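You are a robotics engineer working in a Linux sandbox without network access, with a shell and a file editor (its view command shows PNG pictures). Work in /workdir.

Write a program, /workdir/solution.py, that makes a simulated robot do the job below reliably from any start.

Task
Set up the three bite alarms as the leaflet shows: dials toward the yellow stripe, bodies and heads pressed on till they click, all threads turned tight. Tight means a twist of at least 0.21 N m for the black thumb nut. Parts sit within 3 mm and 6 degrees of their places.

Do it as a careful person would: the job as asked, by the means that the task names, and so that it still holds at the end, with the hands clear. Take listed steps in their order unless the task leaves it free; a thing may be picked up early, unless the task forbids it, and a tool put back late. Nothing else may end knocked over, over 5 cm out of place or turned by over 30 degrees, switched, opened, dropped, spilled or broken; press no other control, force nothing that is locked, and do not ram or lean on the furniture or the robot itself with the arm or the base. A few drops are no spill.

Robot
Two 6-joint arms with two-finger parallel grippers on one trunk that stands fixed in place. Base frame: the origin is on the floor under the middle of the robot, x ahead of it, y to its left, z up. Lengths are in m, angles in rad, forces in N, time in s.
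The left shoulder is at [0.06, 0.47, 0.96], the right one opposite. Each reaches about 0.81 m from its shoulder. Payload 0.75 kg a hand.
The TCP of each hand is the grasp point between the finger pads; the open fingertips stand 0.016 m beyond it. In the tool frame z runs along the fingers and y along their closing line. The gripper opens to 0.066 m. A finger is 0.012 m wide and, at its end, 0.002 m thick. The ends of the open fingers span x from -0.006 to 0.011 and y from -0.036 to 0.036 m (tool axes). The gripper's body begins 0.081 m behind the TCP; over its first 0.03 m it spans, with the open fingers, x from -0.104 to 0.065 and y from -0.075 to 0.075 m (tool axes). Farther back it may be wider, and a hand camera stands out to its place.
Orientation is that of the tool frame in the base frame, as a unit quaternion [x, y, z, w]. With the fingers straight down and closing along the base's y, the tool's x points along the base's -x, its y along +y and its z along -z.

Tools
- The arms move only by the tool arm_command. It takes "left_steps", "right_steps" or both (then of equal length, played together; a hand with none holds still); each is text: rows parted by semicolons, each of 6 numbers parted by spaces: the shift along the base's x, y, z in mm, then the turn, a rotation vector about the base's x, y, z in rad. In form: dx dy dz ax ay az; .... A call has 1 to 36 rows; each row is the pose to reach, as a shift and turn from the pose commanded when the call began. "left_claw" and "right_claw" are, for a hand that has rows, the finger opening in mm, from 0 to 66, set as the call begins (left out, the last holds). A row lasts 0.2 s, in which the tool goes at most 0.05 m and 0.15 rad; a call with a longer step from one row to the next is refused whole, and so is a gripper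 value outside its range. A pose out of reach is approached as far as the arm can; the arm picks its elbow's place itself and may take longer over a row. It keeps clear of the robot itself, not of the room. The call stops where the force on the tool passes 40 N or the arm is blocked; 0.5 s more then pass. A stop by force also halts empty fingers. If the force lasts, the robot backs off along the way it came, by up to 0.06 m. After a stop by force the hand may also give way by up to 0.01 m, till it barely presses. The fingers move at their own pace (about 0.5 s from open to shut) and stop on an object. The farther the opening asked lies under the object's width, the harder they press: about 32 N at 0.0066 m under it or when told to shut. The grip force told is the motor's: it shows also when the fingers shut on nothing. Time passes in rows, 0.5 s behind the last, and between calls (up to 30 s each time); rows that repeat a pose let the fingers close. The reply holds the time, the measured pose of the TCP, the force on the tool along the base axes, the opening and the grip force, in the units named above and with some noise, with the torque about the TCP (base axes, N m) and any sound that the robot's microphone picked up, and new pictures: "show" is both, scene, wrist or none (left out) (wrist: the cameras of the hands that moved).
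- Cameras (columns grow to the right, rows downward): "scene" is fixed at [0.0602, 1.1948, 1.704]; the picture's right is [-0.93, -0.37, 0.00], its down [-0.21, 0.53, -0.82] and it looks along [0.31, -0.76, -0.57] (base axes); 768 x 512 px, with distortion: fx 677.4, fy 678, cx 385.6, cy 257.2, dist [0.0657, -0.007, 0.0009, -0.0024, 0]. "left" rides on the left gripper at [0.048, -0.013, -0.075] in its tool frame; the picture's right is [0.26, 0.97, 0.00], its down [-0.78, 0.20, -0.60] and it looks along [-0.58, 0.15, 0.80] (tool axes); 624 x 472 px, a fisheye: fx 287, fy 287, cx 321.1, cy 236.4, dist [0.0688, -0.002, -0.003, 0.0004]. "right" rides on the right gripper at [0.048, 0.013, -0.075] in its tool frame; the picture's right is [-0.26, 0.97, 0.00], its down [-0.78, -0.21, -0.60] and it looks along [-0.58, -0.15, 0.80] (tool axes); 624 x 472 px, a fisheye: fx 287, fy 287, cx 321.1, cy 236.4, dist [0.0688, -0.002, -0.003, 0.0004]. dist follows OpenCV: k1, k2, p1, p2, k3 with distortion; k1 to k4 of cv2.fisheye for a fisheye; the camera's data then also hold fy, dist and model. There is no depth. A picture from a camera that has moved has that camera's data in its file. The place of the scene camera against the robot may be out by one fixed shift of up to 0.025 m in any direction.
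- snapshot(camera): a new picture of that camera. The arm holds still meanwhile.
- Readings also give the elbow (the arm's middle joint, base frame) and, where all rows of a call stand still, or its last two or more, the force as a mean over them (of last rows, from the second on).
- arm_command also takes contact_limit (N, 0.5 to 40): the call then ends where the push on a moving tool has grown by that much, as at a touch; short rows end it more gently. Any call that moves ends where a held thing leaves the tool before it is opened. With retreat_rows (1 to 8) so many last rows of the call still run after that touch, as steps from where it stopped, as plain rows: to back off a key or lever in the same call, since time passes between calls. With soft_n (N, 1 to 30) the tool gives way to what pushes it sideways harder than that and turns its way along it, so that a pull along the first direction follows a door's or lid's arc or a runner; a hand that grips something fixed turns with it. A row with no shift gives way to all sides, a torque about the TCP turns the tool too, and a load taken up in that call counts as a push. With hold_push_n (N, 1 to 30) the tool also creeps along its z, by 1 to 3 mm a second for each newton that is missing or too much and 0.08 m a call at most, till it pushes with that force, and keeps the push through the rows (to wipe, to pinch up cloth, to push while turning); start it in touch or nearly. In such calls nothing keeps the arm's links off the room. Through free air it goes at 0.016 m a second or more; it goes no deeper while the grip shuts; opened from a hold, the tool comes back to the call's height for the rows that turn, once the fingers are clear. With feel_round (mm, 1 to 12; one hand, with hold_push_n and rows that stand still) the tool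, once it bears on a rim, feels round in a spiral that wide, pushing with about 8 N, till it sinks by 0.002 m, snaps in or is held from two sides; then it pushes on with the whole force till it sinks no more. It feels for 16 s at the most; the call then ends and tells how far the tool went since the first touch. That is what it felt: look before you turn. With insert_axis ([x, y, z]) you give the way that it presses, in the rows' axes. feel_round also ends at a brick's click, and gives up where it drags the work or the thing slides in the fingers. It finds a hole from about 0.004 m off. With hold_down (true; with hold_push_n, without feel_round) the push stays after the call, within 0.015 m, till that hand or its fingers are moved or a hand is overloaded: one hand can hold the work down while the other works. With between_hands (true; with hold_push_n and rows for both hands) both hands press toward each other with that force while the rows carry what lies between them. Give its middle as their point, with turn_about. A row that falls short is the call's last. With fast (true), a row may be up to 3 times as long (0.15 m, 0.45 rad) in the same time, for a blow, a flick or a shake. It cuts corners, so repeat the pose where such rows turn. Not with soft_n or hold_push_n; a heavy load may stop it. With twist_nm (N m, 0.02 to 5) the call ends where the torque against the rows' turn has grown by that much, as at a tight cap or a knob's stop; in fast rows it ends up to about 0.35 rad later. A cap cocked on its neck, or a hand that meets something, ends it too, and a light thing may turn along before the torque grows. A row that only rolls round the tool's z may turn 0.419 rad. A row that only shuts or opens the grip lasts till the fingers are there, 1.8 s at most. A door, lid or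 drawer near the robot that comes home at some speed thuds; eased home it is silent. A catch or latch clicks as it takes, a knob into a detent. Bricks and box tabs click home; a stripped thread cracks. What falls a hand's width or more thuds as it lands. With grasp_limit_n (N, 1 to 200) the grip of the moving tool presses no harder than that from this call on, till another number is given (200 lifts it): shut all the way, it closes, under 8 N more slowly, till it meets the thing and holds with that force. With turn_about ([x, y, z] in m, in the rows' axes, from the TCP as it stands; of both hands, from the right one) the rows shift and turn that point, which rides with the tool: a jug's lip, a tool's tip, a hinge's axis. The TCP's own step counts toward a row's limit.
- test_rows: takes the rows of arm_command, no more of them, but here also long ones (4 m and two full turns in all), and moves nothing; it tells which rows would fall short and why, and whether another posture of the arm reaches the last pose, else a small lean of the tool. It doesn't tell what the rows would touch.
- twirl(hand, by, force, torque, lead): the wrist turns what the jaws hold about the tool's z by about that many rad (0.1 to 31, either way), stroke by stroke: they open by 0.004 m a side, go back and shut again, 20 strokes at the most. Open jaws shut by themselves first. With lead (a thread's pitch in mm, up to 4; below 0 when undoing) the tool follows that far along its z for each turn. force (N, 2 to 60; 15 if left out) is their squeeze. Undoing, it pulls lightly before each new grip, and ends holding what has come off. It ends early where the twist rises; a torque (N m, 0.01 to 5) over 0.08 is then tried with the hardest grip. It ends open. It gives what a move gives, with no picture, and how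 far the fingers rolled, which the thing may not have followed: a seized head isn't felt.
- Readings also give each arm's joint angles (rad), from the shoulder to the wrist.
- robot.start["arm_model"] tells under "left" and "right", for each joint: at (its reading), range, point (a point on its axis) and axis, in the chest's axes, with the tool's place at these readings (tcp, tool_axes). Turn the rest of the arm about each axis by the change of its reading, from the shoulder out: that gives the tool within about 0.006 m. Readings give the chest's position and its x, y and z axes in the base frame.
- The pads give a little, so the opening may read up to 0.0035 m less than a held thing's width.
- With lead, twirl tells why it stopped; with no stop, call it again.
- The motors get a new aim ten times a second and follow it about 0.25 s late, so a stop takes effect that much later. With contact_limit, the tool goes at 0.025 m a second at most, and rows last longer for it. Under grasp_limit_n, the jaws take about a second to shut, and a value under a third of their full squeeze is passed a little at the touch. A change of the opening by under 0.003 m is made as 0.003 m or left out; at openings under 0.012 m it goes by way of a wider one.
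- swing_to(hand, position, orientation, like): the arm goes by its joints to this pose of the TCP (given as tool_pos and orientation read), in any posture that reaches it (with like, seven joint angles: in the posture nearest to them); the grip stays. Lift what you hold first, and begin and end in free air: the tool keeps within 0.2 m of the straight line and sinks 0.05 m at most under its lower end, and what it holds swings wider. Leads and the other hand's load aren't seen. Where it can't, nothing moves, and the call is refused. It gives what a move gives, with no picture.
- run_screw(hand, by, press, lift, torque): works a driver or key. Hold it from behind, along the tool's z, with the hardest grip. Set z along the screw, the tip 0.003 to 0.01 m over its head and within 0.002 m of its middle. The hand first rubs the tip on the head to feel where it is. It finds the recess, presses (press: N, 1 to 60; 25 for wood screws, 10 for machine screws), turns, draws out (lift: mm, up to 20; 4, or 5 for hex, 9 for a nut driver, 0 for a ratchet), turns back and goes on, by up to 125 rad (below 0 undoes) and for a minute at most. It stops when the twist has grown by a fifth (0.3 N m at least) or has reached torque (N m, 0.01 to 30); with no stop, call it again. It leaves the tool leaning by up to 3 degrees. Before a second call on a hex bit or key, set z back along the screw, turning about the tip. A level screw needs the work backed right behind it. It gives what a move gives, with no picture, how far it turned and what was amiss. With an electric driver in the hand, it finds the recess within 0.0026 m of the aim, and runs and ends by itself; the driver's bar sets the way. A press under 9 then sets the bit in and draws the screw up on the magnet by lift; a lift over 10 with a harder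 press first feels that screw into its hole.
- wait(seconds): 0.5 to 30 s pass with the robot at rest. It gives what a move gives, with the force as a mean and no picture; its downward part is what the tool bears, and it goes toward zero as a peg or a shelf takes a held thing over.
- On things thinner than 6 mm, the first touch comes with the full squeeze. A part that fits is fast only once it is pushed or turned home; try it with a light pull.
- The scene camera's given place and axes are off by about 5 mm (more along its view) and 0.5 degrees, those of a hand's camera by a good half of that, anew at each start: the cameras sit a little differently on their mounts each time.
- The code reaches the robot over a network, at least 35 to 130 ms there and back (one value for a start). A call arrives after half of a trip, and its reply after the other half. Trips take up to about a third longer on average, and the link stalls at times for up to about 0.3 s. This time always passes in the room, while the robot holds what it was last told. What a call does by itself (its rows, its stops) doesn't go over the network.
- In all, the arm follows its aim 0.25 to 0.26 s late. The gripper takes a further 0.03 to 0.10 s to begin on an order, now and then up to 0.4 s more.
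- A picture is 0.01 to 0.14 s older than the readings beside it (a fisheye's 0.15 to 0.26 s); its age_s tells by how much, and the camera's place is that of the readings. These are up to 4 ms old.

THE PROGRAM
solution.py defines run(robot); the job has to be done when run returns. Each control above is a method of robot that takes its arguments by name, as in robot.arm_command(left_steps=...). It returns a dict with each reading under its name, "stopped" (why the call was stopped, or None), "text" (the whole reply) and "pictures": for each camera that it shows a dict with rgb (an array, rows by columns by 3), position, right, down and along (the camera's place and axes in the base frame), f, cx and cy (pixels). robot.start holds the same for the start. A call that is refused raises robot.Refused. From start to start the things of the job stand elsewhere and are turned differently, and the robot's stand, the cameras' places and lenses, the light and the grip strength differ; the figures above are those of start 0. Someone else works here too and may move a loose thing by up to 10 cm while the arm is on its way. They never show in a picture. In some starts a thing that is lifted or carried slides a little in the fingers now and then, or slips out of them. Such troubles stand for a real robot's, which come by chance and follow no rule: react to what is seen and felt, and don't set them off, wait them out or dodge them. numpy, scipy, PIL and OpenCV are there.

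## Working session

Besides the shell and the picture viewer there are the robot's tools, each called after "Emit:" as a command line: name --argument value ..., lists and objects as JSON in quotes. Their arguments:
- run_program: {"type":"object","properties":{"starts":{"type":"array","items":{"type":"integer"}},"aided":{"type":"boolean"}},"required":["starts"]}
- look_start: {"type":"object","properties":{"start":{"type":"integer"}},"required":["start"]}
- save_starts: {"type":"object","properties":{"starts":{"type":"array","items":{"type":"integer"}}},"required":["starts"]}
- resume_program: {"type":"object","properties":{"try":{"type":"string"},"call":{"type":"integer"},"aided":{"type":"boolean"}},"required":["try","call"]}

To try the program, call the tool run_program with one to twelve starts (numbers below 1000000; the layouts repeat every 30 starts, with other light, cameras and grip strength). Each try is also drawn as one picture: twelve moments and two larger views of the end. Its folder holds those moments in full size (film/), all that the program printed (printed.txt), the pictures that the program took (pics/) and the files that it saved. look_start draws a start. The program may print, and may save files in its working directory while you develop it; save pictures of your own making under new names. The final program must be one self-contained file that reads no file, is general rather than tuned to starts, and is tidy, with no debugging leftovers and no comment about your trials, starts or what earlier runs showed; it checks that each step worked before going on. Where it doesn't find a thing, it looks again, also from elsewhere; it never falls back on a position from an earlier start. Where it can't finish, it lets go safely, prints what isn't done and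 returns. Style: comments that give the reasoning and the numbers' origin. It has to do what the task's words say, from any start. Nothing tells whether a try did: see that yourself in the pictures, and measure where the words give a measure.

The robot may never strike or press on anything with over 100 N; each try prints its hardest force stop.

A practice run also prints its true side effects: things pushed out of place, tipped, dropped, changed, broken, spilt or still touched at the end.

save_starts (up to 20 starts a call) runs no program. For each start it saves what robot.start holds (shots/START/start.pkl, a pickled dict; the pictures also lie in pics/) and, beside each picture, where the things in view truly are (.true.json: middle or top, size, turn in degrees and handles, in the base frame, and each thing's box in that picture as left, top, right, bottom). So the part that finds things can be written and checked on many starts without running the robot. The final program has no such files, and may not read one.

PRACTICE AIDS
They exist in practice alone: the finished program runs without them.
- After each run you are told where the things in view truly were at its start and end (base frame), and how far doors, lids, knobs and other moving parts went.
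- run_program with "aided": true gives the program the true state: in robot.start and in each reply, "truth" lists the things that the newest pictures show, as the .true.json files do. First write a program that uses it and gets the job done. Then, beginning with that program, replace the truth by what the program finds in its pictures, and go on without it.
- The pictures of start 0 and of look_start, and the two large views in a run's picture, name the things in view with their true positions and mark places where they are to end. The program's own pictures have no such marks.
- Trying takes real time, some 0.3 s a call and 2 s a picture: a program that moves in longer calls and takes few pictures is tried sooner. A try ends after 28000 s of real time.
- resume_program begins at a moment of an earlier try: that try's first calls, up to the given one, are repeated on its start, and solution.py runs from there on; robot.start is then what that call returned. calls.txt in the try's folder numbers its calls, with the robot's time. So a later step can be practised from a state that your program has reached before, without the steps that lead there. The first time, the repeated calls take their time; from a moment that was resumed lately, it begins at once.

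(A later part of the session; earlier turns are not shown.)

```bash
cd /workdir; cat src/a_base.py src/b_shape.py src/c_things.py
```

```text
import collections
import functools
import itertools
import math

import cv2
import numpy as np
from scipy.spatial import ConvexHull
from scipy.spatial.transform import Rotation

MM = 1e-3
DEG = np.pi / 180
EX, EY, EZ = np.eye(3)


# ---------------------------------------------------------------------------
# Poses
# ---------------------------------------------------------------------------

def turn(vector):
    """Rotation matrix of a rotation vector."""
    return cv2.Rodrigues(np.asarray(vector, float))[0]


def turn_of(matrix):
    """Rotation vector of a rotation matrix."""
    return Rotation.from_matrix(matrix).as_rotvec()


def unit(v):
    return v / (np.linalg.norm(v, axis=-1, keepdims=True) + 1e-12)


def angle_of(step):
    """The turn in a shift and turn, in degrees."""
    return np.linalg.norm(step[3:]) / DEG


def wrap(angle, period=2 * np.pi):
    return (angle + period / 2) % period - period / 2


class Pose:
    """A place p and axes R.  `a @ b` chains poses or carries points."""

    def __init__(self, p=(0, 0, 0), R=np.eye(3)):
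        self.p, self.R = np.array(p, float), R

    def __matmul__(self, other):
        if isinstance(other, Pose):
            return Pose(self.p + self.R @ other.p, self.R @ other.R)
        return np.asarray(other) @ self.R.T + self.p

    def __sub__(self, other):
        """Shift and turn (6 numbers) that lead from `other` to this pose."""
        return np.r_[self.p - other.p, turn_of(self.R @ other.R.T)]

    def __add__(self, step):
        """This pose after a shift (3 numbers) or a shift and turn (6)."""
        step = np.asarray(step, float)
        R = turn(step[3:]) @ self.R if len(step) == 6 else self.R
        return Pose(self.p + step[:3], R)

    @property
    def inv(self):
        return Pose(-self.p @ self.R, self.R.T)

    @property
    def yaw(self):
        return np.arctan2(self.R[1, 0] - self.R[0, 1], self.R[0, 0] + self.R[1, 1])

    @property
    def lean(self):
        return np.arccos(np.clip(self.R[2, 2], -1, 1))


def upright(x, y, z, yaw=0.0):
    return Pose((x, y, z), turn(yaw * EZ))


def spread(shift_mm, turn_deg):
    """Covariance of a pose from its standard deviations."""
    return np.diag(np.r_[np.broadcast_to(shift_mm, 3) * MM,
                         np.broadcast_to(turn_deg, 3) * DEG] ** 2)


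# ---------------------------------------------------------------------------
# Shapes: the edges that a camera can see and the solids that hide them
# ---------------------------------------------------------------------------

PAINTS = ('any', 'plain', 'dull', 'black', 'red', 'green', 'blue', 'yellow', 'orange')


def cuboid(x, y, z):
    return np.array(list(itertools.product(x, y, z)), float)


def both(half):
    return -half, half


def disc(radius, heights, centre=(0, 0), sides=24):
    a = np.arange(sides) * 2 * np.pi / sides
    return np.array([(centre[0] + radius * np.cos(t), centre[1] + radius * np.sin(t), z)
                     for z in heights for t in a])


class Shape:
    """A rigid thing, built in mm about the middle of its foot.

    Each edge is kept as sample points with the two faces that meet there:
    their normals, their paints, and a direction that leads into the first.
    """

    def __init__(self, spacing=2.0, merit=0.45, rounding=0.0):
        self.spacing = spacing   # mm between samples
        self.rounding = rounding   # radius of the solids' edges
        self.merit = merit       # least product of paint score and edge match for a first find
        self.samples, self.solids, self.corners, self.blobs = [], [], [], []

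    def edge(self, a, b, normals, into, paints, outline_only=False, weight=1.0):
        a, b = np.array(a, float), np.array(b, float)
        length = np.linalg.norm(b - a)
        count = max(1, round(length / self.spacing))
        for s in (np.arange(count) + 0.5) / count:
            self.samples.append(np.r_[
                (a + s * (b - a)) * MM, (b - a) / count * MM, normals[0], normals[1], into,
                PAINTS.index(paints[0]), PAINTS.index(paints[1]), outline_only, weight,
                self.rounding * MM * (np.dot(*normals) < 0.9)])

    def solid(self, corners, paint=None, keep=lambda middle: True, weight=1.0, swell=-0.3):
        """A convex solid; with a paint, also those of its edges that `keep` accepts."""
        hull = ConvexHull(corners)
        planes = np.unique(hull.equations.round(5), axis=0)
        self.solids.append(np.c_[planes[:, :3], (planes[:, 3] - swell) * MM])
        self.corners.append(corners[hull.vertices] * MM)
        if paint is None:
            return
        for i, facet in enumerate(hull.simplices):
            for k, j in enumerate(hull.neighbors[i]):
                n1, n2 = hull.equations[i, :3], hull.equations[j, :3]
                a, b = corners[np.delete(facet, k)]
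                if j > i and n1 @ n2 < 0.9999 and keep((a + b) / 2):
                    into = unit(n1 * (n1 @ n2) - n2)
                    # A bend under 25 degrees is part of a round face.
                    self.edge(a, b, (n1, n2), into, (paint, paint), n1 @ n2 > 0.9, weight)

    def patch(self, corners, normal, paint, ground, sides=None, weight=1.0):
        """The border of a flat patch of one paint on a face of another."""
        corners = np.array(corners, float)
        for i in sides or range(len(corners)):
            a, b = corners[i], corners[(i + 1) % len(corners)]
            into = unit(np.cross(normal, b - a))
            into *= np.sign(into @ (corners.mean(0) - a))
            self.edge(a, b, (normal, normal), into, (paint, ground), weight=weight)

    def blob(self, corners, *paints):
        """From afar these corners enclose these paints, and the first paint ends there."""
        self.blobs.append((tuple(map(PAINTS.index, paints)), np.array(corners) * MM))

    def done(self):
        table = np.array(self.samples).reshape(-1, 20)
        self.points, self.along, self.first, self.second, self.into = np.split(table[:, :15], 5, 1)
        self.paints = table[:, 15:17].astype(int)
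        self.outline_only, self.weight, self.radii = table[:, 17] > 0, table[:, 18], table[:, 19:]
        corners = np.vstack(self.corners + [self.points])
        self.low, self.high = corners.min(0), corners.max(0)
        self.middle = (self.low + self.high) / 2
        self.radius = np.linalg.norm(self.high - self.middle)
        # Corners and edge points, about one every 5 mm, to test for touching.
        self.cloud = corners[np.unique((corners / 0.005).round(), axis=0, return_index=True)[1]]
        return self

    def contour(self, view):
        """Where the rounded edges show, seen along `view`: at the outline, else in the bend's middle."""
        both_ways = self.first + self.second
        outline = unit(np.cross(view, self.along))
        outline *= np.sign((outline * both_ways).sum(1))[:, None]
        inner = np.minimum((view * self.first).sum(1), (view * self.second).sum(1)) > 0
        axis = -2 * both_ways / ((both_ways ** 2).sum(1, keepdims=True) + 1e-6)
        return self.points + self.radii * (axis + np.where(inner[:, None], unit(both_ways), outline))

    def distance(self, points):
        """The least distance of the points from the solids (a little less near corners)."""
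        return min((points @ planes[:, :3].T + planes[:, 3]).max(1).min() for planes in self.solids)

    def hides(self, eye, points):
        """Which of the points lie behind a solid (all in the shape's frame)."""
        hidden = np.zeros(len(points), bool)
        ways, to_middle = unit(points - eye), self.middle - eye
        if (np.linalg.norm(np.cross(ways, to_middle), axis=1) > self.radius).all():
            return hidden
        for planes in self.solids:
            start = planes[:, :3] @ eye + planes[:, 3]
            slope = (points - eye) @ planes[:, :3].T + 1e-12
            cross = -start / slope
            enter = np.where(slope < 0, cross, 0).max(1)
            leave = np.where(slope > 0, cross, 1).min(1)
            hidden |= enter < leave
        return hidden


def level(x, y, z):
    """Corners of a level rectangle, in order."""
    return [(x[0], y[0], z), (x[1], y[0], z), (x[1], y[1], z), (x[0], y[1], z)]


def facing(x, y, z):
    """Corners of an upright rectangle across y, in order: foot, side, top, side."""
    return [(x, y[0], z[0]), (x, y[1], z[0]), (x, y[1], z[1]), (x, y[0], z[1])]


# ---------------------------------------------------------------------------
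# The hand and the parts.  All sizes are in mm and were measured in close-up
# pictures.  A part's x is its thin side; dials and stripe lie toward -x.
# ---------------------------------------------------------------------------

POSTS_Y = (70, -70)                                   # sockets, and holes in the bar
PEGS_Y = {'red': 140, 'green': 0, 'blue': -140}       # pegs on the bar

# One finger as three convex pieces in the tool frame, y counted from its pad.
FINGER = (
    ((8.3, 0, 16.5), (-1.8, 0, 16.5), (8.3, 1.5, 16.5), (-1.8, 1.5, 16.5),
     (-28.5, 7.3, -58), (18, 6, -40), (19.8, 27.4, -42), (-20, 28, -58)),
    ((21, 6.3, -42), (25, 7, -48), (23, 7.6, -56), (18, 8, -62), (-28.5, 7.3, -58),
     (-20, 28, -58), (21, 31, -42), (25, 31, -48), (23, 31, -56), (18, 31, -62)),
    cuboid((-23, 18.5), (7.8, 31), (-85, -58)))


def on_finger(corners, side, gap):
    return (np.array(corners, float) + (0, gap / 2 / MM, 0)) * (1, side, 1)


def finger_outline(gap):
    """The fingers' edges that their own camera sees against the room."""
    shape = Shape()
    for side in (-1, 1):
        front, back, heel, outer, knuckle = on_finger(
            ((8.3, 0, 16.5), (-1.8, 0, 16.5), (-27.2, 7, -55), (8.3, 1.5, 16.5), (19.8, 27.4, -42)),
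            side, gap)
        inside = (front + back + heel + knuckle) / 4
        for a, b, part, weight in ((front, back, (0.15, 0.85), 3), (back, heel, (0.04, 0.9), 1),
                                   (outer, knuckle, (0.05, 0.6), 1)):
            normal = unit(np.array([48, 0, -75]) - a)
            shape.edge(a + part[0] * (b - a), a + part[1] * (b - a), (normal, -normal),
                       unit(inside - (a + b) / 2), ('black', 'black'), weight=weight)
    return shape.done()


@functools.lru_cache(None)
def fingers(gap_mm):
    """The fingers as solids, a little too large, so that no edge of theirs is taken for a part's."""
    shape = Shape()
    for side, corners in itertools.product((-1, 1), FINGER):
        shape.solid(on_finger(corners, side, gap_mm * MM), swell=0.8)
    return shape.done()


@functools.lru_cache(None)
def hand(gap_mm):
    """All that rides with the tool: fingers, camera, the gripper's body as given, and the wrist."""
    shape = Shape()
    for side, corners in itertools.product((-1, 1), FINGER):
        shape.solid(on_finger(corners, side, gap_mm * MM), swell=0)
    shape.solid(cuboid((30, 66), both(33), (-81, -68)), swell=0)
    shape.solid(cuboid((-104, 65), both(75), (-111, -81)), swell=0)
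    shape.solid(cuboid((-104, 50), both(50), (-230, -111)), swell=0)
    return shape.done()


def plate_shape():
    shape = Shape(4.0)
    shape.solid(cuboid(both(49.6), both(129.4), (0, 8)), 'plain', weight=0.5)
    stripe = level((-45.7, -30.9), both(95.2), 8)
    shape.patch(stripe, EZ, 'yellow', 'plain')
    shape.spacing = 2.0
    for y in POSTS_Y:
        # A socket is as grey as the plate; its dark hole shows best.
        shape.solid(cuboid(both(13.8), (y - 13.8, y + 13.8), (8, 39.6)), 'plain', weight=0.4)
        shape.patch(level(both(8.2), (y - 8.2, y + 8.2), 39.6), EZ, 'black', 'plain')
    shape.blob(stripe, 'yellow')
    return shape.done()


def post_shape():
    shape = Shape(rounding=0.3)
    # The lowest 24 mm count less, as the block hides them at first.
    shape.solid(cuboid(both(8), both(8), (0, 24)), 'dull', lambda m: m[2] < 23.9, weight=0.35)
    shape.solid(cuboid(both(8), both(8), (24, 100)), 'dull', lambda m: m[2] > 24.1)
    shape.solid(disc(3.9, (100, 127), sides=16), 'any', lambda m: 101 < m[2] < 126, weight=0.5)
    for a, b in zip(*[np.roll(disc(3.1, [128], sides=8), k, 0) for k in (0, 1)]):
        shape.edge(a, b, (EZ, unit((a + b) * (1, 1, 0))), -unit((a + b) * (1, 1, 0)), ('any', 'any'), True)
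    shape.blob(cuboid(both(8), both(8), (24, 100)), 'black')
    return shape.done()


def block_shape():
    """The wooden stand that the posts come in."""
    shape = Shape(4.0)
    shape.solid(cuboid(both(25), both(60), (0, 30)), 'any')
    return shape.done()


def bar_shape():
    shape = Shape(3.0)
    shape.solid(cuboid(both(13), both(174.5), (0, 13.8)), 'plain', weight=0.5)
    for colour, y in PEGS_Y.items():
        for side in (-1, 1):
            shape.patch(level(both(10), (y + side * 13, y + side * 29.1), 13.8), EZ, colour, 'plain')
            shape.patch(facing(side * 13, (y - 30, y + 30), (1.5, 12.1)), side * EX, colour, 'plain')
        shape.solid(cuboid(both(5.25), (y - 5.25, y + 5.25), (13.8, 27)), 'plain', weight=0.4)
    for y in POSTS_Y:
        shape.patch(disc(4.9, [13.8], (0, y), 10), EZ, 'black', 'plain')
    for colour, side in itertools.product(('green', 'red', 'blue'), (-1, 1)):
        shape.blob(level(both(10), PEGS_Y[colour] + side * np.array([13, 29]), 13.8), colour)
    return shape.done()


def nut_shape():
    shape = Shape(1.5, merit=0.58, rounding=1)   # any dark spot looks a little like a nut
    knob = disc(15, (4.5, 17.1))
    shape.solid(knob, 'dull')
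    shape.solid(disc(9, (0, 4.5), sides=16), 'black', lambda m: m[2] < 4.4, weight=0.3)
    shape.patch(disc(4.3, [17.1], sides=10), EZ, 'dull', 'dull', weight=0.3)
    shape.blob(knob, 'dull')
    return shape.done()


def body_shape(colour):
    shape = Shape(rounding=1)
    case = cuboid(both(16), both(22), (0, 62.7))
    shape.solid(case, colour)
    shape.rounding = 0
    shape.solid(cuboid(both(12.5), both(17.55), (62.7, 66.6)), 'plain', lambda m: m[2] > 66.5, weight=0.4)
    shape.patch(level(both(12.5), both(17.55), 62.7), EZ, 'plain', colour, weight=0.4)
    shape.patch(level(both(9.8), both(14.2), 66.6), EZ, 'any', 'plain', weight=0.3)
    shape.patch(facing(-16.8, both(15), (8.4, 54.6)), -EX, 'plain', colour)
    shape.solid(cuboid((-19.5, -17.5), both(12), (37, 46)))   # the two dials
    shape.blob(case, colour, 'black')
    return shape.done()


def battery_shape():
    shape = Shape(merit=0.37, rounding=0.5)   # its orange stands out little from the wood
    top = cuboid(both(8.65), both(13.1), (28.4, 44.5))
    shape.solid(top, 'orange', lambda m: m[2] > 28.5)
    shape.solid(cuboid(both(8.65), both(13.1), (0, 28.4)), 'dull', lambda m: 0.1 < m[2] < 28.3)
    for side in (-1, 1):
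        shape.patch(facing(side * 8.65, both(13.1), (3, 28.4)), side * EX, 'dull', 'orange', (0, 2))
        for z, down in ((28.4, -EZ), (3, EZ)):
            shape.edge((-8.65, side * 13.1, z), (8.65, side * 13.1, z), (side * EY,) * 2, down,
                       ('dull', 'orange'))
    shape.solid(cuboid(both(4), both(11), (44.5, 48)))
    shape.blob(top, 'orange')
    return shape.done()


def head_shape(colour):
    shape = Shape(merit=0.52, rounding=1)
    shape.solid(cuboid(both(16), both(22), (0, 33.3)), colour)
    shape.rounding = 0
    for side in (-1, 1):
        ear = np.r_[cuboid(both(8.5), (side * 6.3, side * 21.9), [33.3]),
                    cuboid(both(8.5), (side * 16.1, side * 21.9), [60.2])]
        shape.solid(ear, colour, lambda m: m[2] > 33.4, weight=0.5)
    shape.blob(np.vstack(shape.corners) / MM, colour)
    shape.solid(cuboid(both(6), both(7), (33.3, 44)))   # the roller between the ears
    return shape.done()
```

```bash
cd /workdir; cat src/d_vision.py src/e_linkage.py src/f_arm.py
```

```text
# ---------------------------------------------------------------------------
# Seeing: fit the edges of known shapes to a picture
# ---------------------------------------------------------------------------

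WOOD = np.array([180., 142., 97.])   # pictures are balanced so that the table reads this


def ramp(value, low, high):
    return np.clip((value - low) / (high - low), 0, 1)


def likeness(rgb):
    """How much each balanced colour looks like each of PAINTS (0 to 1, last axis).

    With u = log(r/g) and v = log(b/g), wood lies near (0.2, -0.4), red (1.3, -0.4), green
    (-0.6, -0.8), blue (-0.4, 0.5), orange (0.45, -1.4) and yellow (0.1, -1.0).
    """
    r, g, b = np.moveaxis(rgb + 4, -1, 0)
    u, v = np.log(r / g), np.log(b / g)
    red = ramp(u, 0.48, 0.75) * ramp(v, -0.95, -0.7)
    green = ramp(u, 0.05, -0.2) * ramp(v, -0.1, -0.3)
    blue = ramp(v - u, 0.0, 0.3) * ramp(v, -0.05, 0.15)
    yellow = ramp(v, -0.5, -0.75) * ramp(u, -0.2, -0.05) * ramp(u, 0.36, 0.26)
    orange = ramp(v, -0.6, -0.85) * ramp(u, 0.12, 0.25) * ramp(u, 0.85, 0.7)
    # Black faces mirror the table a little, so the darkest ones may be brownish.
    top = np.maximum(np.maximum(r, g), b)
    grey = (np.minimum(np.minimum(r, g), b) + 10) / (top + 10)
    black = np.maximum(ramp(top, 105, 65) * ramp(grey, 0.46, 0.62),
                       ramp(top, 75, 55) * ramp(grey, 0.39, 0.48))
    # At a grazing angle they turn as light as mid grey under the sky, or dark brown over the table.
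    dull = np.maximum(ramp(top, 165, 130) * ramp(grey, 0.66, 0.76), ramp(top, 120, 90) * ramp(grey, 0.39, 0.48))
    plain = 1 - np.max([red, green, blue, yellow], 0)
    return np.stack([np.ones_like(r), plain, dull, black, red, green, blue, yellow, orange], -1)


class Picture:
    """A hand camera's picture and its fisheye lens (cv2.fisheye's model)."""

    def __init__(self, data, balance):
        self.rgb = cv2.GaussianBlur(data['rgb'].astype(np.float32), (0, 0), 0.6) * balance
        self.focal = np.array([data['f'], data['fy']])
        self.centre = np.array([data['cx'], data['cy']])
        self.bend = np.r_[np.array(data['dist'])[::-1], 1.0]

    def project(self, points):
        across = np.hypot(points[:, 0], points[:, 1]) + 1e-12
        angle = np.arctan2(across, points[:, 2])
        scale = angle * np.polyval(self.bend, angle ** 2) / across
        return points[:, :2] * scale[:, None] * self.focal + self.centre

    def rays(self, pixels):
        flat = (pixels - self.centre) / self.focal
        angle = radius = np.linalg.norm(flat, axis=1)
        for _ in range(8):
            angle = radius / np.polyval(self.bend, angle ** 2)
        return np.c_[unit(flat) * np.sin(angle)[:, None], np.cos(angle)]

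    def shows(self, pixels, margin=4):
        """Inside the frame and inside the lens's circle (1.13 focal lengths wide)."""
        size = np.array(self.rgb.shape[1::-1])
        return (((pixels > margin) & (pixels < size - 1 - margin)).all(-1)
                & (np.linalg.norm((pixels - self.centre) / self.focal, axis=-1) < 1.12))

    def at(self, pixels):
        grid = pixels.astype(np.float32)
        return cv2.remap(self.rgb, grid[..., 0], grid[..., 1], cv2.INTER_LINEAR,
                         borderMode=cv2.BORDER_REPLICATE)


class Item:
    """A shape expected in a picture.

    Its pose is in the room's frame, or in the camera's if it rides with the
    hand.  With a covariance the pose is fitted, else it is taken as it is.
    After the fit, `seen` tells how many edge samples should show, `match`
    which part of them does, and `rungs` that part of the level edges alone.
    """

    def __init__(self, shape, pose, cov=None, rides=False, measured=True):
        self.shape, self.pose, self.cov = shape, pose, cov
        self.rides, self.measured = rides, measured
        self.seen = self.match = self.rungs = 0.0

    def in_camera(self, eye):
        return self.pose if self.rides else eye.inv @ self.pose


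class Edges:
    """The samples of one item that should show, and the picture's edges near them."""

    def __init__(self, picture, item, eye, items, reach):
        shape, pose = item.shape, item.in_camera(eye)
        view = unit(pose.inv.p - shape.points)
        first, second = (view * shape.first).sum(1), (view * shape.second).sum(1)
        keep = (np.maximum(first, second) > 0) & ~shape.outline_only
        keep |= shape.outline_only & (first * second < 0)
        keep &= picture.shows(picture.project(pose @ shape.points))
        for other in items:
            into_other = other.in_camera(eye).inv
            keep[keep] = ~other.shape.hides(into_other.p, (into_other @ pose) @ shape.points[keep])
        self.count = keep.sum()
        if not self.count:
            return
        first, second = first[keep], second[keep]
        self.points = pose @ shape.contour(view)[keep]
        self.pixels = picture.project(self.points)
        self.slope = np.stack([picture.project(self.points + 1e-5 * e) - self.pixels
                               for e in np.eye(3)], -1) / 1e-5
        along = np.einsum('nij,nj->ni', self.slope, shape.along[keep] @ pose.R.T)
        # Samples closer than 3 px in the picture tell the same thing twice.
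        self.weight = shape.weight[keep] * np.minimum(1, np.linalg.norm(along, axis=1) / 3)
        # Of a face seen nearly edge-on, the far border shows and the near one hardly does.
        inward = np.minimum(first, second)
        self.weight *= np.where(inward > 0, ramp(inward, 0.05, 0.2), 1)
        along = unit(along)
        self.normal = along[:, ::-1] * [1, -1]
        into = np.einsum('nij,nj->ni', self.slope, shape.into[keep] @ pose.R.T)
        self.normal *= np.where((self.normal * into).sum(1) > 0, -1, 1)[:, None]
        # The normal now leads from the first face to the second, or to what lies beyond.
        paints = shape.paints[keep]
        inner = np.where(first > 0, paints[:, 0], paints[:, 1])
        outline = inward <= 0
        # An edge between two faces of one paint may well not show, nor one of a face seen
        # edge-on.  Where they show they help the fit, but they do not count toward the match.
        self.telling = ((outline | (paints[:, 0] != paints[:, 1]))
                        * np.where(shape.outline_only[keep], 1, ramp(np.maximum(first, second), 0.1, 0.3)))
        self.rung = self.telling * (shape.along[keep, 2] == 0)
        self.search(picture, along, inner, paints[:, 1], outline, reach)

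    def search(self, picture, along, inner, outer, outline, reach):
        """Score every half pixel across each sample as the place of its edge."""
        steps = np.arange(-reach - 3.5, reach + 3.6, 0.5)
        line = self.pixels[:, None] + steps[:, None] * self.normal[:, None]
        colours = np.mean([picture.at(line + side * along[:, None]) for side in (-1.2, 0, 1.2)], 0)
        change = np.linalg.norm(colours[:, 2:] - colours[:, :-2], axis=-1)
        like = likeness(colours)
        inside, beyond = (like[np.arange(self.count), :, paint] for paint in (inner, outer))
        # Colour blurs more than brightness, so each side is tried both 2 and 3.5 px off the edge.
        ends = 1 - 0.7 * np.minimum(inside[:, 11:-3], inside[:, 14:]) * (inner > 2)[:, None]
        fits = (np.maximum(inside[:, :-14], inside[:, 3:-11])
                * np.where(outline[:, None], ends, np.maximum(beyond[:, 11:-3], beyond[:, 14:])))
        left, mid, right = change[:, 5:-7], change[:, 6:-6], change[:, 7:-5]
        contrast = mid / (colours[:, 7:-7].mean(-1) + 30)
        # Wood grain and sensor noise stay under a contrast of about 0.05 a pixel.
        score = contrast ** 2 / (contrast ** 2 + 0.06 ** 2) * (0.05 + 0.95 * fits)
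        self.peak = score * ((mid >= left) & (mid > right))
        self.steps = steps[7:-7]
        self.offsets = self.steps + 0.5 * np.clip(
            (left - right) / (2 * np.minimum(left - 2 * mid + right, -1e-6)), -1, 1)

    def best_shift(self, reach):
        """The shift of the whole item in the picture that most edges agree with."""
        span = np.arange(-reach, reach + 0.1)
        shifts = np.stack(np.meshgrid(span, span), -1).reshape(-1, 2)
        shifts = shifts[np.linalg.norm(shifts, axis=1) <= reach]
        broad = cv2.GaussianBlur(cv2.dilate(self.peak.astype(np.float32), np.ones((1, 3))), (9, 1), 2)
        cells = np.rint((self.normal @ shifts.T - self.steps[0]) * 2).astype(int)
        votes = self.weight @ np.take_along_axis(broad, cells, 1)
        return shifts[np.argmax(votes * (1 - 0.2 * (shifts ** 2).sum(1) / reach ** 2))]

    def nearest(self, expected, width):
        """Offset and trust of the likeliest edge about `width` px from the expected offset."""
        worth = self.peak * np.exp(-0.5 * ((self.offsets - expected[:, None]) / width) ** 2)
        pick = np.arange(self.count), worth.argmax(1)
        return self.offsets[pick], worth[pick]

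    def jacobian(self, frame, origin):
        """Offsets' change with a shift and turn about `origin`, given in `frame`'s axes."""
        pull = np.einsum('ni,nij->nj', self.normal, self.slope)
        return np.c_[pull @ frame, np.cross(self.points - origin, pull) @ frame]


def fit(picture, items, eye=Pose(), eye_cov=None, reach=12):
    """Fit the items' poses, and the camera's if it has a covariance, to the picture.

    The first pass looks `reach` px around, the later ones ever more narrowly.
    Returns the camera's pose and covariance; the items are changed in place.
    """
    camera = Item(None, eye, eye_cov)
    free = [item for item in [camera] + items if item.cov is not None]
    slots = {item: slice(6 * i, 6 * i + 6) for i, item in enumerate(free)}
    priors = [item.pose for item in free]
    prior = np.zeros((6 * len(free),) * 2)
    for item in free:
        prior[slots[item], slots[item]] = np.linalg.inv(item.cov)
    for span, widths in ((reach, (3, 3, 2.5, 2)), (5, (2.5, 2, 1.5)), (4, (1.5, 1.2, 1, 1))):
        found = []
        for item in items:
            edges = Edges(picture, item, camera.pose, items, span) if item.measured else None
            item.seen = item.match = 0.0
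            if edges and edges.count:
                J = np.zeros((edges.count, len(prior)))
                frame = np.eye(3) if item.rides else camera.pose.R.T
                if item in slots:
                    J[:, slots[item]] = edges.jacobian(frame, item.in_camera(camera.pose).p)
                if camera in slots and not item.rides:
                    J[:, slots[camera]] = -edges.jacobian(frame, 0)
                shift = edges.best_shift(span) if span > 5 else np.zeros(2)
                found.append([item, edges, J, edges.normal @ shift])
        drift = np.ravel([item.pose - pose for item, pose in zip(free, priors)])
        for width in widths:
            information, pull = prior.copy(), -prior @ drift
            for item, edges, J, expected in found:
                offsets, worth = edges.nearest(expected, width)
                # One sample counts as good to 1 px: errors along an edge go together.
                weight = worth * edges.weight
                information += J.T @ (J * weight[:, None])
                pull += J.T @ (weight * offsets)
                item.seen = edges.weight @ edges.telling
                item.match = weight @ edges.telling / (item.seen + 1e-6)
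                item.rungs = (weight @ edges.rung) / (edges.weight @ edges.rung + 1)
            step = np.linalg.solve(information, pull)
            for entry in found:
                entry[3] = entry[2] @ step
        for item in free:
            item.pose = item.pose + step[slots[item]]
    cov = np.linalg.inv(information)
    for item in free:
        item.cov = cov[slots[item], slots[item]]
    return camera.pose, camera.cov


# ---------------------------------------------------------------------------
# The arms' geometry.  The room's frame is the base frame raised to the table top.
# ---------------------------------------------------------------------------

TABLE = 0.74   # a usual table; only the first guess, each arm measures its height over it

# Upper arm, forearm, wrist to TCP, and the crank in the upper arm: from robot.start["arm_model"].
UPPER, FORE, HAND, CRANK = 0.3059, 0.300, 0.1997, 0.196


def about_z(angle):
    c, s = math.cos(angle), math.sin(angle)
    return np.array([[c, -s, 0], [s, c, 0], [0, 0, 1]])


def about_y(angle):
    c, s = math.cos(angle), math.sin(angle)
    return np.array([[c, 0, s], [0, 1, 0], [-s, 0, c]])


def pointing(tilt, heading=0.0):
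    """Tool axes with the fingers `tilt` off straight down toward `heading`, camera behind them."""
    return about_z(heading) @ about_y(-tilt) @ np.diag([-1., 1, -1])


def linkage(q):
    """The tool's pose from the shoulder, and each joint's axis and a point on it."""
    waist = about_z(q[0])
    elbow = waist @ about_y(q[1] + CRANK)[:, 2] * UPPER
    forearm = waist @ about_y(q[1] + q[2])
    wrist = elbow + forearm[:, 2] * FORE
    rolled = forearm @ about_z(q[3])
    tool = rolled @ about_y(q[4]) @ about_z(q[5])
    axes = np.array([EZ, waist[:, 1], waist[:, 1], forearm[:, 2], rolled[:, 1], tool[:, 2]])
    points = np.array([0 * EZ, 0 * EZ, elbow, wrist, wrist, wrist])
    return Pose(wrist + tool[:, 2] * HAND, tool), axes, points


def jacobian(q):
    """The tool's shift and turn per radian of each joint (6 by 6)."""
    tool, axes, points = linkage(q)
    return np.r_[np.cross(axes, tool.p - points).T, axes.T]


def joints_for(tool):
    """Joint angles, elbow up, that put the tool at this pose from the shoulder; None if too far."""
    x, y, z = tool.p - tool.R[:, 2] * HAND
    span = math.hypot(x, y, z)
    if not 0.1 < span < UPPER + FORE:
        return None
    waist, pitch = math.atan2(y, x), math.atan2(math.hypot(x, y), z)
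    upper = pitch - math.acos((UPPER ** 2 + span ** 2 - FORE ** 2) / (2 * UPPER * span))
    fore = pitch + math.acos((FORE ** 2 + span ** 2 - UPPER ** 2) / (2 * FORE * span))
    rest = (about_z(waist) @ about_y(fore)).T @ tool.R
    return np.array([waist, upper - CRANK, fore - upper + CRANK, math.atan2(rest[1, 2], rest[0, 2]),
                     math.acos(np.clip(rest[2, 2], -1, 1)), math.atan2(rest[2, 1], -rest[2, 0])])
# ---------------------------------------------------------------------------
# One arm: where it truly is, and how to get its soft joints to a pose
# ---------------------------------------------------------------------------

class Trouble(Exception):
    """A step did not work out; the job looks again and goes on from what it sees."""


class Defeat(Exception):
    """Trying again would not help."""


OPEN = 0.066

# Joint stiffness in N m/rad, from the force readings while pressing on the table.
STIFFNESS = np.array([90, 265, 400, 70, 120, 20.])


class Arm:
    """Joint angles q leave out the fixed third reading and turn the same way in both arms.

    `errors` is what the readings miss, learned from the pictures: the joints' offsets (6), the
    sag of shoulder, elbow and wrist (3), shifts of the shoulder (3) and of the fingers (3), and
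    a rest (6) that only holds near the posture of the last picture.
    """

    DOUBT = np.r_[0.015, 0.015, 0.015, 0.03, 0.03, 0.07, 0.015, 0.015, 0.015,
                  np.array([4, 4, 12, 3, 3, 3, 1.2, 1.2, 1.2]) * MM, np.full(3, 0.4 * DEG)]

    def __init__(self, robot, name):
        self.robot, self.name = robot, name
        self.side = 1 if name == 'left' else -1
        self.signs = np.array([-self.side, 1, 1, -self.side, 1, -self.side])
        model = robot.start['arm_model'][name]
        self.shoulder = np.add(robot.start['chest position'], model['point'][1]) - TABLE * EZ
        self.limits = np.delete(model['range'], 2, 0) + (0.01, -0.01)
        self.errors = np.zeros(len(self.DOUBT))
        self.trim = np.zeros(6)   # what this arm's joints trail by beyond `lead`
        self.aim = None           # commanded joints
        self.stopped = self.picture = None   # of the last move
        self.clicks = 0           # heard during this arm's moves
        self.load = None          # the thing in the fingers
        self.grip = None          # its pose in the tool frame
        self.grip_cov = None
        self.read(robot.start)
        self.anchor = self.q

    def read(self, reply):
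        self.reply = reply
        self.q = np.delete(reply[self.name + '_joint angles'], 2) * self.signs
        self.gap = reply[self.name + '_finger_gap']
        self.twist = reply[self.name + '_moment'][2]
        for line in reply.get('text', '').splitlines():
            self.clicks += line.startswith('heard') and ('snap' in line or 'click' in line)

    # -- where the tool truly is

    def nearness(self, q):
        """How much of the rest still holds: it fades over about half a radian of joint travel."""
        return math.exp(-np.linalg.norm((q - self.anchor) * (1, 1, 1, 0.5, 0.5, 0.3)) / 0.5)

    @staticmethod
    def bent(q, errors):
        fore = math.sin(q[1] + q[2])
        hand = math.sin(q[1] + q[2] + q[4])
        levers = math.sin(q[1] + CRANK) + fore - 1.5, fore - 0.9, hand - 0.5
        return q + errors[:6] + np.insert(errors[6:9] * levers, (0, 2, 3), 0)

    def tool_at(self, q, errors=None):
        errors = self.errors if errors is None else errors
        tool = linkage(self.bent(q, errors))[0] @ Pose(errors[12:15])
        return tool + (self.shoulder + errors[9:12]) + self.nearness(q) * errors[15:]

    @property
    def tool(self):
        return self.tool_at(self.q)

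    @property
    def eye(self):
        return self.tool @ self.mount

    def joints(self, tool):
        """The readings at which the tool is truly at this pose; None if that is out of reach."""
        errors, rest, q = self.errors, np.zeros(6), None
        for _ in range(2):
            true = joints_for((tool + -rest) @ Pose(-errors[12:15]) + -(self.shoulder + errors[9:12]))
            if true is None:
                return None
            q = 2 * true - self.bent(true - errors[:6], errors) - errors[:6]
            rest = self.nearness(q) * errors[15:]
        return q if (self.limits[:, 0] < q).all() and (q < self.limits[:, 1]).all() else None

    def correct(self, step):
        self.errors = self.errors + step

    def sway(self, point):
        """How the errors shift and turn a point that rides with the tool (6 rows)."""
        tool = self.tool
        held = Pose(tool.inv @ point)
        return np.array([((self.tool_at(self.q, self.errors + 1e-5 * e) @ held) - (tool @ held)) / 1e-5
                         for e in np.eye(len(self.errors))]).T

    # -- moving

    def lead(self, q, ways):
        """How far the aim must be from q for the joints to rest there, coming these ways (-1 to 1).

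        Friction and weight in mrad, fitted to moves in free air; the shoulder's grow with reach.
        """
        tool, axes, points = linkage(q)
        sink = -np.cross(axes, tool.p - 0.1 * tool.R[:, 2] - points)[:, 2]
        friction = np.array([2.6, 2.5 + 39 * sink[1], 8.6, 2.6, 3.8, 3.7])
        weight = np.array([0, -1, 20, 0, -3.5, 0]) - np.array([0, 50, 80, 125, 0, 0]) * sink
        return (friction * ways + weight) * 1e-3 + self.trim

    def swing(self, q):
        """Go to q by the robot's own way.  Only this tells the commanded pose for certain."""
        tool = linkage(q)[0]
        self.read(self.robot.swing_to(
            hand=self.name, position=(tool.p + self.shoulder + TABLE * EZ).tolist(),
            orientation=Rotation.from_matrix(tool.R).as_quat().tolist(),
            like=np.insert(q * self.signs, 2, 0).tolist()))
        self.aim = q

    def send(self, aims, claw=None, show=False, wait=0, rest=2, **options):
        """Stand for `wait` rows, command these joint aims in turn, and stand for `rest` rows."""
        rows, last = [self.aim] * wait, self.aim
        for aim in np.clip(aims, *self.limits.T):
            # Rows stay a little under the robot's limits of 0.05 m and 0.15 rad.
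            speeds = [np.linalg.norm((jacobian(q) @ (aim - last)).reshape(2, 3), axis=1) / (0.043, 0.13)
                      for q in np.linspace(last, aim, 5)]
            count = int(max(np.max(speeds), np.abs(aim - last).max() / 0.3)) + 1
            rows += list(np.linspace(last, aim, count + 1)[1:])
            last = aim
        rows += [last] * rest
        if claw is not None:
            options[self.name + '_claw'] = float(np.clip(claw, 0, OPEN) / MM)
        self.stopped = None
        while rows and not self.stopped:
            batch, rows = rows[:36], rows[36:]
            origin = linkage(self.aim)[0]
            steps = [(linkage(row)[0] - origin) / (MM, MM, MM, 1, 1, 1) for row in batch]
            options[self.name + '_steps'] = ';'.join(' '.join('%.6f' % x for x in step) for step in steps)
            reply = self.robot.arm_command(show='wrist' if show and not rows else 'none', **options)
            self.read(reply)
            self.aim, self.stopped, pictures = batch[-1], reply['stopped'], reply['pictures']
            if self.stopped or 'out of reach' in reply['text']:
                # The robot has changed the commanded pose, and rows count from there.
                self.stopped = self.stopped or 'out of reach'
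                self.swing(self.neutral)
                if show:
                    pictures = self.robot.snapshot(camera=self.name)['pictures']
            self.picture = pictures.get(self.name)

    @property
    def neutral(self):
        """The aim that leaves each joint where it is, in the middle of its friction."""
        return self.q + self.lead(self.q, 0)

    def pressing(self, q, force, ways=0):
        """The aim at which the joints, standing at q, press straight down with this force."""
        levers = -jacobian(q)[2]
        # The joints that bear the push have their friction against it.
        ways = np.where(np.abs(levers) > 0.05, np.sign(levers), ways)
        return q + self.lead(q, ways) + force * levers / STIFFNESS

    def follow(self, path, push=None, slow=1, **options):
        """Lead the joints along a list of angles, `slow` rows or more to each, and end with a push."""
        aims, last, ways = [], self.q, np.zeros(6)
        for q in path:
            # A joint with less than 3 mrad to go is left where it is in its friction.
            now = np.where(np.abs(q - last) > 0.003, np.sign(q - last), ways)
            if (now != ways)[1:3].any():
                # Take up the big joints' friction first, or the small ones would run ahead.
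                aims.append(last + self.lead(last, now))
            aims += [between + self.lead(between, now) for between in np.linspace(last, q, slow + 1)[1:]]
            before, last, ways = last, q, now
        if push is not None:
            aims.append(self.pressing(last, push, ways))
        self.send(aims, **options)
        if push is None and not self.stopped:
            # Every call ends about 5 mrad off at random, so the trim is learned slowly.
            short = np.clip(last - self.q, -0.012, 0.012) * (np.abs(last - before) > 0.003)
            self.trim = np.clip(self.trim + 0.15 * short, -0.015, 0.015)

    def reach(self, tool):
        q = self.joints(tool)
        if q is None:
            raise Trouble('a pose is out of the %s arm\'s reach' % self.name)
        return q

    def go(self, goal, **options):
        """Take the tool straight to a pose, by way of a point every 15 mm."""
        start = self.tool
        way = goal - start
        count = int(max(np.linalg.norm(way[:3]) / 0.015, np.linalg.norm(way[3:]) / 0.1)) + 1
        path = [self.joints(start + way * i / count) for i in range(1, count)] + [self.reach(goal)]
        self.follow([q for q in path if q is not None], **options)

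    def set_claw(self, gap, rows=3, **options):
        self.send([self.neutral], claw=gap, rest=rows, **options)
```

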